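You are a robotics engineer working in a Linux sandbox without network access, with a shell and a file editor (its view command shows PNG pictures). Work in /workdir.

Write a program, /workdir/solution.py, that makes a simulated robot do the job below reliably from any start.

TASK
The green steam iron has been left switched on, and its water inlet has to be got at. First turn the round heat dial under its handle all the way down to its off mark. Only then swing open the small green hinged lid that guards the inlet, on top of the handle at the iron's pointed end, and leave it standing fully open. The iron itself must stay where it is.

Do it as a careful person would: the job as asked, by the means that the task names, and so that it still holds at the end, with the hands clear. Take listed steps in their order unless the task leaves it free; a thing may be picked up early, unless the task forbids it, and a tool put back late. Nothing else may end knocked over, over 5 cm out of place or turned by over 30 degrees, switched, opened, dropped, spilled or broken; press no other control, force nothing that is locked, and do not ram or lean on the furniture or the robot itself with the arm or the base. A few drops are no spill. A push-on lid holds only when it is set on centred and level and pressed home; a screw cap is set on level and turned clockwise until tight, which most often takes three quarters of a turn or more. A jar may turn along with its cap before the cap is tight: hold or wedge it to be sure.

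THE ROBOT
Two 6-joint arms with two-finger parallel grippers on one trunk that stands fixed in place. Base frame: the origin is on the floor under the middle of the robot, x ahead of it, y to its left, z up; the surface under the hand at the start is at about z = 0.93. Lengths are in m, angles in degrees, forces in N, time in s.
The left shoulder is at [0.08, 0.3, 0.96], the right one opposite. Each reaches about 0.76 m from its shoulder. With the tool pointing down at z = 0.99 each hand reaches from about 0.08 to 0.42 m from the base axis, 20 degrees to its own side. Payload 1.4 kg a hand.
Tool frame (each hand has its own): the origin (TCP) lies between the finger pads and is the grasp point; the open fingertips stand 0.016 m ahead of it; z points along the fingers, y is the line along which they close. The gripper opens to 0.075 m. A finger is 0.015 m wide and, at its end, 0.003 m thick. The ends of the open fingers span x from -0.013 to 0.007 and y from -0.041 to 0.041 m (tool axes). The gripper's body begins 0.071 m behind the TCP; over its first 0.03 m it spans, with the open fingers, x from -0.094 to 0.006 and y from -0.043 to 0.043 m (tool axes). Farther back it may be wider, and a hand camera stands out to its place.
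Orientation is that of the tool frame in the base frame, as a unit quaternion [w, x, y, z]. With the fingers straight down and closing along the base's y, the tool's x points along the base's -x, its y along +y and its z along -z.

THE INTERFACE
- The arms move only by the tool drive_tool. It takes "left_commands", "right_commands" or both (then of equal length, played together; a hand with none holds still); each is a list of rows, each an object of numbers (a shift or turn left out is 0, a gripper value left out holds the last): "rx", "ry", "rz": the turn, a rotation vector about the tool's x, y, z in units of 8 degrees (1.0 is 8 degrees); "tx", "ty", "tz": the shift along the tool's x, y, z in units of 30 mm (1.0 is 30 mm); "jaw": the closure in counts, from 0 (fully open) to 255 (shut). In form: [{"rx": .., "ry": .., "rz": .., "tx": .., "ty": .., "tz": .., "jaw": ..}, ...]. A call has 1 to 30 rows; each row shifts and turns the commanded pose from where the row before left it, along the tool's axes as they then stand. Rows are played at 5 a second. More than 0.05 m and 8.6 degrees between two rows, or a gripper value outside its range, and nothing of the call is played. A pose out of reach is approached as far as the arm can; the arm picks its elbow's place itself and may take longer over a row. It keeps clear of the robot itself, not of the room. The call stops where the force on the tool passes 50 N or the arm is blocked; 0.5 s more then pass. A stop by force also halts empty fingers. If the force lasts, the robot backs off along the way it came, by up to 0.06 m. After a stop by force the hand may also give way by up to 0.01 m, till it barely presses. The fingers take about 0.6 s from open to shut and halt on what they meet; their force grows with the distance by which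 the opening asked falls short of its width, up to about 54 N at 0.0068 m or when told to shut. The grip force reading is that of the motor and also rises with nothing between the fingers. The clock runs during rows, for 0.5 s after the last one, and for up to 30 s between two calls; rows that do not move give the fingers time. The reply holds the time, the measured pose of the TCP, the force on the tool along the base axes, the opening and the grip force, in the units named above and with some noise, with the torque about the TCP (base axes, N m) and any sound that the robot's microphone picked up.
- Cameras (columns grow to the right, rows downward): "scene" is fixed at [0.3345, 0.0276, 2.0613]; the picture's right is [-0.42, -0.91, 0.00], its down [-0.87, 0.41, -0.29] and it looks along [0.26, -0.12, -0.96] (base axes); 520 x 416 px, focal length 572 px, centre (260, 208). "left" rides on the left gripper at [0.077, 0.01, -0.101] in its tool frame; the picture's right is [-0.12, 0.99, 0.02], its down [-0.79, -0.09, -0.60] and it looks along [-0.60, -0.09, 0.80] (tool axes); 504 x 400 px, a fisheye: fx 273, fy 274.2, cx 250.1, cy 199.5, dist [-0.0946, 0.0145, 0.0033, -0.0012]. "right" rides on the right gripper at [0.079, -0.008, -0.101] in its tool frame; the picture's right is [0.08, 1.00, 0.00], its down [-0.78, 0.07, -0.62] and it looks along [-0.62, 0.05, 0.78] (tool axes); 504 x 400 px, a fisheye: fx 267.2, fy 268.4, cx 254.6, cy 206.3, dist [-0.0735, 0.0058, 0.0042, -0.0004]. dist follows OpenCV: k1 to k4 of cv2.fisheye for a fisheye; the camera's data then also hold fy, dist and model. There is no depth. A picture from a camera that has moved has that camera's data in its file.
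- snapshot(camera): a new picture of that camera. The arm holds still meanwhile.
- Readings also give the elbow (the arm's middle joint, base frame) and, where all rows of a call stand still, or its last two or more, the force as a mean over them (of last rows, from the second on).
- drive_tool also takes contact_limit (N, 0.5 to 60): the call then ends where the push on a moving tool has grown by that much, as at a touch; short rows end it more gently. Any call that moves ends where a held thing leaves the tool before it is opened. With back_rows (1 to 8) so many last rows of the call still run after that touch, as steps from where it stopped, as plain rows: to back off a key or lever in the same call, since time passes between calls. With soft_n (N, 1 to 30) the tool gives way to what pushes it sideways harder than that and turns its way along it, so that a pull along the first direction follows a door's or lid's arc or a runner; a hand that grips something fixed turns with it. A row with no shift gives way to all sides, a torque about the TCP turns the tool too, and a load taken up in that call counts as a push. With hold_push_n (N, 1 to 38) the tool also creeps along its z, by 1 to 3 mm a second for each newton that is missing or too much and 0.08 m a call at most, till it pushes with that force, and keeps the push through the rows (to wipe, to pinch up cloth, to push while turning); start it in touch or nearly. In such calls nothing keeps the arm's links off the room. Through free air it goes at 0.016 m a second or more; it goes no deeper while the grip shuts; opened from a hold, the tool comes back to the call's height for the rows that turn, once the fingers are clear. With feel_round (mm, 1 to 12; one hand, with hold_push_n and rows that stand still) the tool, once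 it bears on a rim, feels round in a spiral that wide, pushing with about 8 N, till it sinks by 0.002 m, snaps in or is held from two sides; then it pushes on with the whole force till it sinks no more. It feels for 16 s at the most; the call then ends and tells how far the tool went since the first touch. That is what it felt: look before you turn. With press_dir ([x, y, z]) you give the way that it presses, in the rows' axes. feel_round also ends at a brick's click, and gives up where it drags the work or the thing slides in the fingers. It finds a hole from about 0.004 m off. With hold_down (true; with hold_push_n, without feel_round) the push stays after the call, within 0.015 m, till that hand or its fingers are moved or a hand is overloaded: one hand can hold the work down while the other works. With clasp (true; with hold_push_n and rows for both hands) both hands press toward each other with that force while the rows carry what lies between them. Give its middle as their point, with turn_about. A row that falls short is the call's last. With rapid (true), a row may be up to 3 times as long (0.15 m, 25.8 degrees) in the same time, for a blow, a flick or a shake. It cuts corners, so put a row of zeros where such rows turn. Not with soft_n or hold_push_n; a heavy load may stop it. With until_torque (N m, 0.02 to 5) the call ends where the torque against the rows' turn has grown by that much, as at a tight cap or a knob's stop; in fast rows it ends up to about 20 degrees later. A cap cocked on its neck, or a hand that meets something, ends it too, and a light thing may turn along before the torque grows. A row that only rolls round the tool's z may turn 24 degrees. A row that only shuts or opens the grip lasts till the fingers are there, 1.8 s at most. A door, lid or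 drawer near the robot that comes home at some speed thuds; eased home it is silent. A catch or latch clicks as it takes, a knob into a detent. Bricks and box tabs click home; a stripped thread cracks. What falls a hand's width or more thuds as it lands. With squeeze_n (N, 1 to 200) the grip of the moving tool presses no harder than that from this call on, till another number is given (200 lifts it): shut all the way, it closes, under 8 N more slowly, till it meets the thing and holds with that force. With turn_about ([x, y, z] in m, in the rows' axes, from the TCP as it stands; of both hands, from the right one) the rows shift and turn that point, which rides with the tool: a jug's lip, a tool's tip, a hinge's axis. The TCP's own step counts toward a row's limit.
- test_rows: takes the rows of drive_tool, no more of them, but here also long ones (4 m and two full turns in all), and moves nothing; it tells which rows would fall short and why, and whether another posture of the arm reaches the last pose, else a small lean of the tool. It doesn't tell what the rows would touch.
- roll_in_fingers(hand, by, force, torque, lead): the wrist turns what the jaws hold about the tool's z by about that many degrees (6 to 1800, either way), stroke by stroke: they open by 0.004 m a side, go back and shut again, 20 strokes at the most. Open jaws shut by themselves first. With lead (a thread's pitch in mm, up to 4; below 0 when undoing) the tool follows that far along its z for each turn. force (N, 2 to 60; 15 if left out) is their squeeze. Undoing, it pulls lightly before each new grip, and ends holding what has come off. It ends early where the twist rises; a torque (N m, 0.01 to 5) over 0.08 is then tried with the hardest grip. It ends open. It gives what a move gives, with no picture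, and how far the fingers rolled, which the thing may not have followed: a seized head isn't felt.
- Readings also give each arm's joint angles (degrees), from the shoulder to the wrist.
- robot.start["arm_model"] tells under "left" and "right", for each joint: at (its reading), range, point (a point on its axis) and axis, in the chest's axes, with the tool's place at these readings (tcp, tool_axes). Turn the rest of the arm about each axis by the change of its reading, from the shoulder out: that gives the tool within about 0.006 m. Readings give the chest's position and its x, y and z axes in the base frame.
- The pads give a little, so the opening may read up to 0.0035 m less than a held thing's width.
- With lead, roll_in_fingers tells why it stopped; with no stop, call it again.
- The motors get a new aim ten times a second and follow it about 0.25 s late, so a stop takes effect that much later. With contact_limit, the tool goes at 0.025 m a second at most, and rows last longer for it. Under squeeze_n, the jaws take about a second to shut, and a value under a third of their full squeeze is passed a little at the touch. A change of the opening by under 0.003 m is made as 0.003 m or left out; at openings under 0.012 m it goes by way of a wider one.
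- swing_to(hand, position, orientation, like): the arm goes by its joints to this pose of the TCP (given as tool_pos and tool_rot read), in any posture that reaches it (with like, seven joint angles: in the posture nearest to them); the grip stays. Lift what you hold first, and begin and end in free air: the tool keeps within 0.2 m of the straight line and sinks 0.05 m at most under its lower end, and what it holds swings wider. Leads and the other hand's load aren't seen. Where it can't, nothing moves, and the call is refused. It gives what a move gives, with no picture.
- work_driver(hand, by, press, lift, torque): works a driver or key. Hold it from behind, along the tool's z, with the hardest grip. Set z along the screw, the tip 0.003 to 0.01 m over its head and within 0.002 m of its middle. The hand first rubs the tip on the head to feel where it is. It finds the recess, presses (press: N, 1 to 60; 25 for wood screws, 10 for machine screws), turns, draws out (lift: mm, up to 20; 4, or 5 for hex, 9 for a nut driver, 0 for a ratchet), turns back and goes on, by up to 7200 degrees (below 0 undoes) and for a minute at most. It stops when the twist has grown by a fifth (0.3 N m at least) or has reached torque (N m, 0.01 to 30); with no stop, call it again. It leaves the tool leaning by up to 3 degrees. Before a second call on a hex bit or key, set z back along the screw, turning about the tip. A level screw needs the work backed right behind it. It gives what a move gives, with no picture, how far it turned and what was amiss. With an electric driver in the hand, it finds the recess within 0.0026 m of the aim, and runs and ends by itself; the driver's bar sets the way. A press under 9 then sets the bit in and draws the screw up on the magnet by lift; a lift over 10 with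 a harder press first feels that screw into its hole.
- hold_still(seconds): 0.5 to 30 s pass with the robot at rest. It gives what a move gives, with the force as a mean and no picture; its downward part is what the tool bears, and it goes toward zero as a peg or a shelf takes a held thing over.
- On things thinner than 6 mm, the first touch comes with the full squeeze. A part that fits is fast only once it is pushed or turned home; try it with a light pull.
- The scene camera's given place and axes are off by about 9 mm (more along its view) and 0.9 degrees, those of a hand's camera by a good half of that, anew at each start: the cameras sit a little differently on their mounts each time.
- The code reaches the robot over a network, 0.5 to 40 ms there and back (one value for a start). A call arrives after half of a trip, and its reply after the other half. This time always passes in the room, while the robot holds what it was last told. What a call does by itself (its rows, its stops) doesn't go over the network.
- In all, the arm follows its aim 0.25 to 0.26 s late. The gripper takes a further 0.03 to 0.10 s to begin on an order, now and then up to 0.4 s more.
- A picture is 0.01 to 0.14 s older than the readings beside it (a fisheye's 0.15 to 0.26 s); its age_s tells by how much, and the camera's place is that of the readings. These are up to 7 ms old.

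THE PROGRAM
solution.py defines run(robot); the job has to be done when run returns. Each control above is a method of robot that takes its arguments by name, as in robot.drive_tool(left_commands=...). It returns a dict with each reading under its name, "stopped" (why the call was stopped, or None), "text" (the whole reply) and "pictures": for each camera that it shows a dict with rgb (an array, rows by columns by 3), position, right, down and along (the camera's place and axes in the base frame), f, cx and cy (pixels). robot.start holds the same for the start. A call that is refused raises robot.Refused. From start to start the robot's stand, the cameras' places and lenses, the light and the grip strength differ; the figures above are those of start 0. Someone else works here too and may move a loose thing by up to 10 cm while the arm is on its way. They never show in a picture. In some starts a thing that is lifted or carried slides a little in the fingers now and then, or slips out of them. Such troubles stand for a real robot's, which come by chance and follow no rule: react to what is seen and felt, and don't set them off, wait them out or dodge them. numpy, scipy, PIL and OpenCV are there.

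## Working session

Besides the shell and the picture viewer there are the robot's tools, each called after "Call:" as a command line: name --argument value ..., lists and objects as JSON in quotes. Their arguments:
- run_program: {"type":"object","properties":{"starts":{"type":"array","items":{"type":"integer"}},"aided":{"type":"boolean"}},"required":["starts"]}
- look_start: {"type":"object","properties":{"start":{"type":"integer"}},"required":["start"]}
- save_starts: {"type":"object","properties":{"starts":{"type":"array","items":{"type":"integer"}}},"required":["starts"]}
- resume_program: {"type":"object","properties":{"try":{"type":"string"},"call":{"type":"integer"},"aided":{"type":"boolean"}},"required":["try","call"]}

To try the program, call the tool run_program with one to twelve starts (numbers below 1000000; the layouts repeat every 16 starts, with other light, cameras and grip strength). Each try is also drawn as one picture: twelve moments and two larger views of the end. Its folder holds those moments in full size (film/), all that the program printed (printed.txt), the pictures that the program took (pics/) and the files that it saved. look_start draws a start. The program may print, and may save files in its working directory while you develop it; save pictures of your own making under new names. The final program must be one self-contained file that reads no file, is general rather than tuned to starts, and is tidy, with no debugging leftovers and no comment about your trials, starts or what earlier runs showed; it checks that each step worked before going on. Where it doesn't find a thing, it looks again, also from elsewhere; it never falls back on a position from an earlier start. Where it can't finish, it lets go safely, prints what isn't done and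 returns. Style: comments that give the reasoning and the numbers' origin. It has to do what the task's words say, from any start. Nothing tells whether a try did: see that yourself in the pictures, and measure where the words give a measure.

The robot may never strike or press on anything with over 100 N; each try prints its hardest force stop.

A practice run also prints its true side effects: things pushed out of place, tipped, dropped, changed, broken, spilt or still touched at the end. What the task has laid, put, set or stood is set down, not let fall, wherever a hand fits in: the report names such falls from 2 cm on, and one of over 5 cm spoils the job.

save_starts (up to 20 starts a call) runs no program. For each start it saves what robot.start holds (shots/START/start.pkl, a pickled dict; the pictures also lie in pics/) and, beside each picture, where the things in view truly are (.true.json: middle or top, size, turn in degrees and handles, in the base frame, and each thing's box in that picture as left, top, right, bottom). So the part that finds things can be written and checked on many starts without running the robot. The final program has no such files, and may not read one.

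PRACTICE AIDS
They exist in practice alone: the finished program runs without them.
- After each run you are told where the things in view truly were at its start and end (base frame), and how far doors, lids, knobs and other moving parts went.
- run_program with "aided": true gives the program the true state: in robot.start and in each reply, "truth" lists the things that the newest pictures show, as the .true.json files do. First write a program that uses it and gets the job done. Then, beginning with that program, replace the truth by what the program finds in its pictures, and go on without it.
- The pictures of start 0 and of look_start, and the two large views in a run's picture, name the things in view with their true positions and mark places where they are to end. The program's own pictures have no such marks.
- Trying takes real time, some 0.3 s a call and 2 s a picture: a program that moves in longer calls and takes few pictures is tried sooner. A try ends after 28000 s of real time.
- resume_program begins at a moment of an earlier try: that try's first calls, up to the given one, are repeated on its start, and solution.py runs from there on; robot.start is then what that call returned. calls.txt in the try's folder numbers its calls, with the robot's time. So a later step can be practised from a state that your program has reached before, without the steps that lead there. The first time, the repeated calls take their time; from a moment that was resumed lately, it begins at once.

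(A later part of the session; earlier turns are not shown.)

Call:
run_program --starts '[4000,4001,4002,4003,4004,4005,4006,4007]'

```text
start 4000: the program ran to its end; ended at 119 s after 93 calls; force stops 0; side effects: none; picture: runs/055_start4000/film.png
truly, at the start (base frame, m): iron heat dial middle [0.679, -0.029, 0.996], turned to 90.0 degrees (shut 0.0, open 270.0); iron filler lid middle [0.668, -0.138, 1.041], turned to 15.0 degrees (shut 0.0, open 85.0); measuring jug middle [0.442, -0.413, 1.007], turned -46.0 degrees
truly, at the end (base frame, m): iron heat dial middle [0.679, -0.03, 0.996], turned to 0.0 degrees (shut 0.0, open 270.0); iron filler lid middle [0.669, -0.13, 1.064], turned to 85.0 degrees (shut 0.0, open 85.0); measuring jug middle [0.442, -0.413, 1.007], turned -46.0 degrees
truly, parts that move: iron heat dial turns from 0 (shut) to 270 (open) degrees: 90 at the start, -0 to 90 on the way, 0 at the end; iron filler lid turns from 0 (shut) to 85 (open) degrees: 15 at the start, 14.8 to 85 on the way, 85 at the end; iron steam button slides from 0 (shut) to 5 (open) mm: -0 at the start, -0 to -0 on the way, -0 at the end; iron spray button slides from 0 (shut) to 5 (open) mm: -0 at the start, -0 to -0 on the way, -0 at the end
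The dial is off and the lid stands fully open.

start 4001: the program ran to its end; ended at 113 s after 93 calls; force stops 0; side effects: none; picture: runs/055_start4001/film.png
truly, at the start (base frame, m): iron heat dial middle [0.682, 0.048, 0.913], turned to 90.0 degrees (shut 0.0, open 270.0); iron filler lid middle [0.67, -0.052, 0.954], turned to 15.0 degrees (shut 0.0, open 85.0); steam iron middle [0.68, 0.031, 0.913], turned -96.0 degrees; flap pocket middle [0.791, -0.321, 0.857], its own corners [[0.711, -0.146, 0.854], [0.604, -0.274, 0.854], [0.834, -0.482, 0.856], [0.957, -0.333, 0.857]], 100% lying open; iron spray button middle [0.675, -0.015, 0.965], slid to -0.0 (shut 0.0, open 0.004); iron steam button middle [0.678, 0.012, 0.971], slid to -0.0 (shut 0.0, open 0.004); mobile phone middle [0.571, 0.675, 0.857], turned -68.0 degrees
truly, at the end (base frame, m): iron heat dial middle [0.682, 0.047, 0.913], turned to 0.0 degrees (shut 0.0, open 270.0); iron filler lid middle [0.671, -0.045, 0.975], turned to 85.0 degrees (shut 0.0, open 85.0); steam iron middle [0.68, 0.031, 0.913], turned -96.0 degrees; iron steam button middle [0.678, 0.012, 0.971], slid to -0.0 (shut 0.0, open 0.004); mobile phone middle [0.571, 0.675, 0.857], turned -68.0 degrees; iron spray button middle [0.675, -0.015, 0.965], slid to -0.0 (shut 0.0, open 0.004)
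truly, parts that move: iron heat dial turns from 0 (shut) to 270 (open) degrees: 90 at the start, -0 to 90.6 on the way, 0 at the end; iron filler lid turns from 0 (shut) to 85 (open) degrees: 15 at the start, 14.8 to 85 on the way, 85 at the end; iron spray button slides from 0 (shut) to 4 (open) mm: -0 at the start, -0 to -0 on the way, -0 at the end; iron steam button slides from 0 (shut) to 4 (open) mm: -0 at the start, -0 to -0 on the way, -0 at the end
The dial is off and the lid stands fully open.

start 4002: the program ran to its end; ended at 114 s after 96 calls; force stops 0; side effects: none; picture: runs/055_start4002/film.png
truly, at the start (base frame, m): iron heat dial middle [0.715, -0.021, 0.971], turned to 90.0 degrees (shut 0.0, open 270.0); iron filler lid middle [0.712, -0.127, 1.015], turned to 15.0 degrees (shut 0.0, open 85.0); measuring jug middle [0.515, -0.431, 0.982], turned 137.0 degrees; mobile phone middle [0.474, 0.621, 0.912], turned -88.0 degrees
truly, at the end (base frame, m): iron heat dial middle [0.715, -0.021, 0.971], turned to 0.0 degrees (shut 0.0, open 270.0); iron filler lid middle [0.712, -0.12, 1.037], turned to 85.0 degrees (shut 0.0, open 85.0); mobile phone middle [0.474, 0.621, 0.912], turned -88.0 degrees; measuring jug middle [0.515, -0.431, 0.982], turned 137.0 degrees
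truly, parts that move: iron heat dial turns from 0 (shut) to 270 (open) degrees: 90 at the start, -0 to 90.3 on the way, 0 at the end; iron filler lid turns from 0 (shut) to 85 (open) degrees: 15 at the start, 14.8 to 85 on the way, 85 at the end; iron steam button slides from 0 (shut) to 5 (open) mm: -0 at the start, -0 to -0 on the way, -0 at the end; iron spray button slides from 0 (shut) to 5 (open) mm: -0 at the start, -0 to -0 on the way, -0 at the end
The dial is off and the lid stands fully open.

start 4003: the program ran to its end; ended at 121 s after 98 calls; force stops 0; side effects: none; picture: runs/055_start4003/film.png
truly, at the start (base frame, m): iron heat dial middle [0.682, -0.014, 0.965], turned to 90.0 degrees (shut 0.0, open 270.0); iron filler lid middle [0.679, -0.12, 1.009], turned to 15.0 degrees (shut 0.0, open 85.0); measuring jug middle [0.468, -0.415, 0.976], turned 32.0 degrees
truly, at the end (base frame, m): iron heat dial middle [0.683, -0.014, 0.965], turned to 0.0 degrees (shut 0.0, open 270.0); iron filler lid middle [0.679, -0.112, 1.031], turned to 85.0 degrees (shut 0.0, open 85.0); measuring jug middle [0.468, -0.415, 0.976], turned 32.0 degrees
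truly, parts that move: iron heat dial turns from 0 (shut) to 270 (open) degrees: 90 at the start, -0 to 90.2 on the way, 0 at the end; iron filler lid turns from 0 (shut) to 85 (open) degrees: 15 at the start, 14.8 to 85 on the way, 85 at the end; iron steam button slides from 0 (shut) to 5 (open) mm: -0 at the start, -0 to -0 on the way, -0 at the end; iron spray button slides from 0 (shut) to 5 (open) mm: -0 at the start, -0 to -0 on the way, -0 at the end
The dial is off and the lid stands fully open.

start 4004: the program ran to its end; ended at 116 s after 100 calls; force stops 0; side effects: none; picture: runs/055_start4004/film.png
truly, at the start (base frame, m): iron heat dial middle [0.652, 0.044, 0.879], turned to 90.0 degrees (shut 0.0, open 270.0); iron filler lid middle [0.656, -0.053, 0.92], turned to 15.0 degrees (shut 0.0, open 85.0); measuring jug middle [0.497, -0.381, 0.89], turned 75.0 degrees; mobile phone middle [0.418, 0.604, 0.825], turned -59.0 degrees; steam iron middle [0.653, 0.028, 0.88], turned -88.0 degrees; iron cord middle [0.778, 0.29, 0.856]; iron steam button middle [0.653, 0.009, 0.936], slid to -0.0 (shut 0.0, open 0.004); iron spray button middle [0.654, -0.017, 0.931], slid to -0.0 (shut 0.0, open 0.004); lining piece middle [0.797, 0.43, 0.822], its own corners [[0.645, 0.53, 0.822], [0.672, 0.308, 0.822], [0.94, 0.339, 0.824], [0.915, 0.555, 0.822]], 96% lying open
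truly, at the end (base frame, m): iron heat dial middle [0.653, 0.044, 0.879], turned to 0.0 degrees (shut 0.0, open 270.0); iron filler lid middle [0.656, -0.046, 0.94], turned to 85.0 degrees (shut 0.0, open 85.0); measuring jug middle [0.497, -0.381, 0.89], turned 75.0 degrees; mobile phone middle [0.418, 0.604, 0.825], turned -59.0 degrees; steam iron middle [0.653, 0.028, 0.88], turned -88.0 degrees; iron cord middle [0.779, 0.29, 0.856]; iron steam button middle [0.654, 0.009, 0.936], slid to -0.0 (shut 0.0, open 0.004); iron spray button middle [0.655, -0.017, 0.931], slid to -0.0 (shut 0.0, open 0.004); lining piece middle [0.797, 0.43, 0.822], its own corners [[0.645, 0.53, 0.822], [0.672, 0.308, 0.822], [0.94, 0.339, 0.824], [0.915, 0.555, 0.822]], 96% lying open
truly, parts that move: iron heat dial turns from 0 (shut) to 270 (open) degrees: 90 at the start, -0 to 90 on the way, 0 at the end; iron filler lid turns from 0 (shut) to 85 (open) degrees: 15 at the start, 14.8 to 85 on the way, 85 at the end; iron steam button slides from 0 (shut) to 4 (open) mm: -0 at the start, -0 to -0 on the way, -0 at the end; iron spray button slides from 0 (shut) to 4 (open) mm: -0 at the start, -0 to -0 on the way, -0 at the end
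The dial is off and the lid stands fully open.

start 4005: the program ran to its end; ended at 119 s after 100 calls; force stops 0; side effects: none; picture: runs/055_start4005/film.png
truly, at the start (base frame, m): iron heat dial middle [0.7, 0.062, 0.893], turned to 90.0 degrees (shut 0.0, open 270.0); iron filler lid middle [0.707, -0.036, 0.934], turned to 15.0 degrees (shut 0.0, open 85.0); measuring jug middle [0.53, -0.356, 0.903], turned 21.0 degrees; steam iron middle [0.701, 0.046, 0.893], turned -86.0 degrees; mobile phone middle [0.46, 0.695, 0.838], turned -82.0 degrees; iron steam button middle [0.703, 0.027, 0.95], slid to -0.0 (shut 0.0, open 0.004); iron cord middle [0.821, 0.306, 0.868]; iron spray button middle [0.705, 0.0, 0.945], slid to -0.0 (shut 0.0, open 0.004)
truly, at the end (base frame, m): iron heat dial middle [0.7, 0.062, 0.893], turned to 0.2 degrees (shut 0.0, open 270.0); iron filler lid middle [0.707, -0.029, 0.954], turned to 85.0 degrees (shut 0.0, open 85.0); measuring jug middle [0.53, -0.356, 0.903], turned 21.0 degrees; steam iron middle [0.701, 0.046, 0.893], turned -86.0 degrees; mobile phone middle [0.46, 0.695, 0.838], turned -82.0 degrees; iron steam button middle [0.703, 0.027, 0.95], slid to -0.0 (shut 0.0, open 0.004); iron cord middle [0.82, 0.307, 0.869]; iron spray button middle [0.705, 0.0, 0.945], slid to -0.0 (shut 0.0, open 0.004)
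truly, parts that move: iron heat dial turns from 0 (shut) to 270 (open) degrees: 90 at the start, -0 to 90 on the way, 0.2 at the end; iron filler lid turns from 0 (shut) to 85 (open) degrees: 15 at the start, 14.8 to 85 on the way, 85 at the end; iron steam button slides from 0 (shut) to 4 (open) mm: -0 at the start, -0 to -0 on the way, -0 at the end; iron spray button slides from 0 (shut) to 4 (open) mm: -0 at the start, -0 to -0 on the way, -0 at the end
The dial is off and the lid stands fully open.

start 4006: the program ran to its end; ended at 119 s after 97 calls; force stops 0; side effects: none; picture: runs/055_start4006/film.png
truly, at the start (base frame, m): iron heat dial middle [0.677, -0.048, 0.987], turned to 90.0 degrees (shut 0.0, open 270.0); iron filler lid middle [0.673, -0.156, 1.031], turned to 15.0 degrees (shut 0.0, open 85.0); measuring jug middle [0.457, -0.495, 0.998], turned 163.0 degrees; mobile phone middle [0.495, 0.59, 0.927], turned -132.0 degrees
truly, at the end (base frame, m): iron heat dial middle [0.677, -0.049, 0.987], turned to 0.0 degrees (shut 0.0, open 270.0); iron filler lid middle [0.673, -0.148, 1.054], turned to 85.0 degrees (shut 0.0, open 85.0); mobile phone middle [0.495, 0.59, 0.927], turned -132.0 degrees; measuring jug middle [0.457, -0.495, 0.998], turned 163.0 degrees
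truly, parts that move: iron heat dial turns from 0 (shut) to 270 (open) degrees: 90 at the start, -0 to 90 on the way, 0 at the end; iron filler lid turns from 0 (shut) to 85 (open) degrees: 15 at the start, 14.8 to 85 on the way, 85 at the end; iron steam button slides from 0 (shut) to 5 (open) mm: -0 at the start, -0 to -0 on the way, -0 at the end; iron spray button slides from 0 (shut) to 5 (open) mm: -0 at the start, -0 to -0 on the way, -0 at the end
The dial is off and the lid stands fully open.

start 4007: the program ran to its end; ended at 116 s after 95 calls; force stops 0; side effects: none; picture: runs/055_start4007/film.png
truly, at the start (base frame, m): iron heat dial middle [0.202, -0.835, 1.012], turned to 90.0 degrees (shut 0.0, open 270.0); iron filler lid middle [0.092, -0.841, 1.058], turned to 15.0 degrees (shut 0.0, open 85.0)
truly, at the end (base frame, m): iron heat dial middle [0.201, -0.835, 1.012], turned to 0.0 degrees (shut 0.0, open 270.0); iron filler lid middle [0.1, -0.841, 1.08], turned to 85.0 degrees (shut 0.0, open 85.0)
truly, parts that move: iron heat dial turns from 0 (shut) to 270 (open) degrees: 90 at the start, -0 to 90 on the way, 0 at the end; iron filler lid turns from 0 (shut) to 85 (open) degrees: 15 at the start, 14.8 to 85 on the way, 85 at the end; iron steam button slides from 0 (shut) to 5 (open) mm: -0 at the start, -0 to -0 on the way, -0 at the end; iron spray button slides from 0 (shut) to 5 (open) mm: -0 at the start, -0 to -0 on the way, -0 at the end
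The dial is off and the lid stands fully open.
```

Call:
run_program --starts '[4008,4009,4010,4011,4012,4013,4014,4015]'

```text
start 4008: the program ran to its end; ended at 118 s after 93 calls; force stops 0; side effects: none; picture: runs/056_start4008/film.png
truly, at the start (base frame, m): iron heat dial middle [0.697, -0.048, 0.966], turned to 90.0 degrees (shut 0.0, open 270.0); iron filler lid middle [0.685, -0.154, 1.01], turned to 15.0 degrees (shut 0.0, open 85.0)
truly, at the end (base frame, m): iron heat dial middle [0.697, -0.048, 0.966], turned to 0.0 degrees (shut 0.0, open 270.0); iron filler lid middle [0.686, -0.146, 1.032], turned to 85.0 degrees (shut 0.0, open 85.0)
truly, parts that move: iron heat dial turns from 0 (shut) to 270 (open) degrees: 90 at the start, -0 to 90.3 on the way, 0 at the end; iron filler lid turns from 0 (shut) to 85 (open) degrees: 15 at the start, 14.8 to 85 on the way, 85 at the end; iron steam button slides from 0 (shut) to 5 (open) mm: -0 at the start, -0 to -0 on the way, -0 at the end; iron spray button slides from 0 (shut) to 5 (open) mm: -0 at the start, -0 to -0 on the way, -0 at the end
The dial is off and the lid stands fully open.

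start 4009: the program ran to its end; ended at 152 s after 120 calls; force stops 0; side effects: none; picture: runs/056_start4009/film.png
truly, at the start (base frame, m): iron heat dial middle [0.722, 0.036, 0.886], turned to 90.0 degrees (shut 0.0, open 270.0); iron filler lid middle [0.719, -0.062, 0.926], turned to 15.0 degrees (shut 0.0, open 85.0); measuring jug middle [0.548, -0.244, 0.896], turned 61.0 degrees; mobile phone middle [0.548, 0.602, 0.832], turned -125.0 degrees; steam iron middle [0.722, 0.02, 0.886], turned -92.0 degrees; iron cord middle [0.838, 0.286, 0.865]; iron steam button middle [0.721, 0.001, 0.943], slid to -0.0 (shut 0.0, open 0.004)
truly, at the end (base frame, m): iron heat dial middle [0.723, 0.035, 0.886], turned to 0.0 degrees (shut 0.0, open 270.0); iron filler lid middle [0.719, -0.055, 0.946], turned to 85.0 degrees (shut 0.0, open 85.0); measuring jug middle [0.548, -0.244, 0.896], turned 61.0 degrees; mobile phone middle [0.548, 0.602, 0.832], turned -125.0 degrees
truly, parts that move: iron heat dial turns from 0 (shut) to 270 (open) degrees: 90 at the start, -0 to 90 on the way, 0 at the end; iron filler lid turns from 0 (shut) to 85 (open) degrees: 15 at the start, 14.8 to 85 on the way, 85 at the end; iron steam button slides from 0 (shut) to 4 (open) mm: -0 at the start, -0 to -0 on the way, -0 at the end; iron spray button slides from 0 (shut) to 4 (open) mm: -0 at the start, -0 to -0 on the way, -0 at the end
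The dial is off and the lid stands fully open.

start 4010: the program ran to its end; ended at 108 s after 89 calls; force stops 0; side effects: none; picture: runs/056_start4010/film.png
truly, at the start (base frame, m): iron heat dial middle [0.718, -0.054, 0.912], turned to 90.0 degrees (shut 0.0, open 270.0); iron filler lid middle [0.708, -0.153, 0.953], turned to 15.0 degrees (shut 0.0, open 85.0); measuring jug middle [0.521, -0.308, 0.922], turned 132.0 degrees; mobile phone middle [0.61, 0.605, 0.856], turned -104.0 degrees
truly, at the end (base frame, m): iron heat dial middle [0.718, -0.054, 0.912], turned to 0.0 degrees (shut 0.0, open 270.0); iron filler lid middle [0.709, -0.146, 0.973], turned to 85.0 degrees (shut 0.0, open 85.0); measuring jug middle [0.521, -0.308, 0.922], turned 132.0 degrees; mobile phone middle [0.61, 0.605, 0.856], turned -104.0 degrees
truly, parts that move: iron heat dial turns from 0 (shut) to 270 (open) degrees: 90 at the start, -0 to 90.2 on the way, 0 at the end; iron filler lid turns from 0 (shut) to 85 (open) degrees: 15 at the start, 14.8 to 85 on the way, 85 at the end; iron steam button slides from 0 (shut) to 4 (open) mm: -0 at the start, -0 to -0 on the way, -0 at the end; iron spray button slides from 0 (shut) to 4 (open) mm: -0 at the start, -0 to -0 on the way, -0 at the end
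The dial is off and the lid stands fully open.

start 4011: the program ran to its end; ended at 127 s after 96 calls; force stops 0; side effects: none; picture: runs/056_start4011/film.png
truly, at the start (base frame, m): iron heat dial middle [0.7, 0.047, 0.996], turned to 90.0 degrees (shut 0.0, open 270.0); iron filler lid middle [0.703, -0.062, 1.041], turned to 15.0 degrees (shut 0.0, open 85.0); measuring jug middle [0.521, -0.344, 1.008], turned 60.0 degrees
truly, at the end (base frame, m): iron heat dial middle [0.701, 0.047, 0.996], turned to 0.0 degrees (shut 0.0, open 270.0); iron filler lid middle [0.703, -0.054, 1.064], turned to 85.0 degrees (shut 0.0, open 85.0); measuring jug middle [0.521, -0.344, 1.008], turned 60.0 degrees
truly, parts that move: iron heat dial turns from 0 (shut) to 270 (open) degrees: 90 at the start, -0 to 90 on the way, 0 at the end; iron filler lid turns from 0 (shut) to 85 (open) degrees: 15 at the start, 14.8 to 85 on the way, 85 at the end; iron steam button slides from 0 (shut) to 5 (open) mm: -0 at the start, -0 to -0 on the way, -0 at the end; iron spray button slides from 0 (shut) to 5 (open) mm: -0 at the start, -0 to -0 on the way, -0 at the end
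The dial is off and the lid stands fully open.

start 4012: the program ran to its end; ended at 127 s after 108 calls; force stops 0; side effects: none; picture: runs/056_start4012/film.png
truly, at the start (base frame, m): iron heat dial middle [0.66, 0.024, 0.904], turned to 90.0 degrees (shut 0.0, open 270.0); iron filler lid middle [0.661, -0.076, 0.946], turned to 15.0 degrees (shut 0.0, open 85.0); mobile phone middle [0.452, 0.593, 0.849], turned -31.0 degrees; iron spray button middle [0.661, -0.039, 0.957], slid to -0.0 (shut 0.0, open 0.004); steam iron middle [0.66, 0.007, 0.905], turned -90.0 degrees; iron steam button middle [0.661, -0.012, 0.962], slid to -0.0 (shut 0.0, open 0.004); flap pocket middle [0.812, -0.327, 0.849], its own corners [[0.712, -0.164, 0.846], [0.622, -0.304, 0.846], [0.874, -0.481, 0.848], [0.978, -0.319, 0.849]], 100% lying open; iron cord middle [0.828, 0.341, 0.858]; lining piece middle [0.821, 0.415, 0.846], its own corners [[0.667, 0.522, 0.846], [0.688, 0.294, 0.845], [0.964, 0.317, 0.848], [0.945, 0.54, 0.845]], 96% lying open
truly, at the end (base frame, m): iron heat dial middle [0.661, 0.023, 0.904], turned to 0.0 degrees (shut 0.0, open 270.0); iron filler lid middle [0.661, -0.069, 0.966], turned to 85.0 degrees (shut 0.0, open 85.0); mobile phone middle [0.452, 0.593, 0.849], turned -31.0 degrees; steam iron middle [0.66, 0.007, 0.905], turned -90.0 degrees; iron steam button middle [0.661, -0.012, 0.962], slid to -0.0 (shut 0.0, open 0.004); iron spray button middle [0.661, -0.039, 0.957], slid to -0.0 (shut 0.0, open 0.004); iron cord middle [0.828, 0.341, 0.858]; lining piece middle [0.821, 0.415, 0.846], its own corners [[0.667, 0.522, 0.846], [0.688, 0.294, 0.845], [0.964, 0.317, 0.848], [0.945, 0.54, 0.845]],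 96% lying open
truly, parts that move: iron heat dial turns from 0 (shut) to 270 (open) degrees: 90 at the start, -0 to 90.3 on the way, 0 at the end; iron filler lid turns from 0 (shut) to 85 (open) degrees: 15 at the start, 14.8 to 85 on the way, 85 at the end; iron spray button slides from 0 (shut) to 4 (open) mm: -0 at the start, -0 to -0 on the way, -0 at the end; iron steam button slides from 0 (shut) to 4 (open) mm: -0 at the start, -0 to -0 on the way, -0 at the end
The dial is off and the lid stands fully open.

start 4013: the program ran to its end; ended at 135 s after 114 calls; force stops 0; side effects: none; picture: runs/056_start4013/film.png
truly, at the start (base frame, m): iron heat dial middle [0.701, 0.035, 0.989], turned to 90.0 degrees (shut 0.0, open 270.0); iron filler lid middle [0.71, -0.073, 1.033], turned to 15.0 degrees (shut 0.0, open 85.0); measuring jug middle [0.545, -0.277, 1.0], turned -88.0 degrees; mobile phone middle [0.456, 0.711, 0.928], turned -88.0 degrees; wallet middle [0.388, 0.838, 0.934], turned -92.0 degrees
truly, at the end (base frame, m): iron heat dial middle [0.702, 0.035, 0.989], turned to 0.0 degrees (shut 0.0, open 270.0); iron filler lid middle [0.709, -0.065, 1.055], turned to 85.0 degrees (shut 0.0, open 85.0); mobile phone middle [0.456, 0.711, 0.928], turned -88.0 degrees; measuring jug middle [0.545, -0.277, 1.0], turned -88.0 degrees; wallet middle [0.388, 0.838, 0.934], turned -92.0 degrees
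truly, parts that move: iron heat dial turns from 0 (shut) to 270 (open) degrees: 90 at the start, -0 to 90 on the way, 0 at the end; iron filler lid turns from 0 (shut) to 85 (open) degrees: 15 at the start, 14.8 to 85 on the way, 85 at the end; iron steam button slides from 0 (shut) to 5 (open) mm: -0 at the start, -0 to -0 on the way, -0 at the end; iron spray button slides from 0 (shut) to 5 (open) mm: -0 at the start, -0 to -0 on the way, -0 at the end
The dial is off and the lid stands fully open.

start 4014: the program ran to its end; ended at 128 s after 102 calls; force stops 0; side effects: none; picture: runs/056_start4014/film.png
truly, at the start (base frame, m): iron heat dial middle [0.675, 0.034, 0.976], turned to 90.0 degrees (shut 0.0, open 270.0); iron filler lid middle [0.676, -0.074, 1.02], turned to 15.0 degrees (shut 0.0, open 85.0); measuring jug middle [0.498, -0.396, 0.987], turned -176.0 degrees; mobile phone middle [0.454, 0.699, 0.916], turned -91.0 degrees
truly, at the end (base frame, m): iron heat dial middle [0.675, 0.033, 0.976], turned to 0.0 degrees (shut 0.0, open 270.0); iron filler lid middle [0.676, -0.066, 1.042], turned to 85.0 degrees (shut 0.0, open 85.0); measuring jug middle [0.498, -0.396, 0.987], turned -176.0 degrees; mobile phone middle [0.454, 0.699, 0.916], turned -91.0 degrees
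truly, parts that move: iron heat dial turns from 0 (shut) to 270 (open) degrees: 90 at the start, -0 to 90 on the way, 0 at the end; iron filler lid turns from 0 (shut) to 85 (open) degrees: 15 at the start, 14.8 to 85 on the way, 85 at the end; iron steam button slides from 0 (shut) to 5 (open) mm: -0 at the start, -0 to -0 on the way, -0 at the end; iron spray button slides from 0 (shut) to 5 (open) mm: -0 at the start, -0 to -0 on the way, -0 at the end
The dial is off and the lid stands fully open.

start 4015: the program ran to its end; ended at 123 s after 99 calls; force stops 0; side effects: none; picture: runs/056_start4015/film.png
truly, at the start (base frame, m): iron heat dial middle [0.689, 0.023, 1.007], turned to 90.0 degrees (shut 0.0, open 270.0); iron filler lid middle [0.695, -0.086, 1.052], turned to 15.0 degrees (shut 0.0, open 85.0); measuring jug middle [0.515, -0.351, 1.019], turned 2.0 degrees; mobile phone middle [0.425, 0.687, 0.946], turned -75.0 degrees
truly, at the end (base frame, m): iron heat dial middle [0.689, 0.023, 1.007], turned to 0.0 degrees (shut 0.0, open 270.0); iron filler lid middle [0.695, -0.078, 1.075], turned to 85.0 degrees (shut 0.0, open 85.0); measuring jug middle [0.515, -0.351, 1.019], turned 2.0 degrees; mobile phone middle [0.425, 0.687, 0.946], turned -75.0 degrees
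truly, parts that move: iron heat dial turns from 0 (shut) to 270 (open) degrees: 90 at the start, -0 to 90.8 on the way, 0 at the end; iron filler lid turns from 0 (shut) to 85 (open) degrees: 15 at the start, 14.8 to 85 on the way, 85 at the end; iron steam button slides from 0 (shut) to 5 (open) mm: -0 at the start, -0 to -0 on the way, -0 at the end; iron spray button slides from 0 (shut) to 5 (open) mm: -0 at the start, -0 to -0 on the way, -0 at the end
The dial is off and the lid stands fully open.
```

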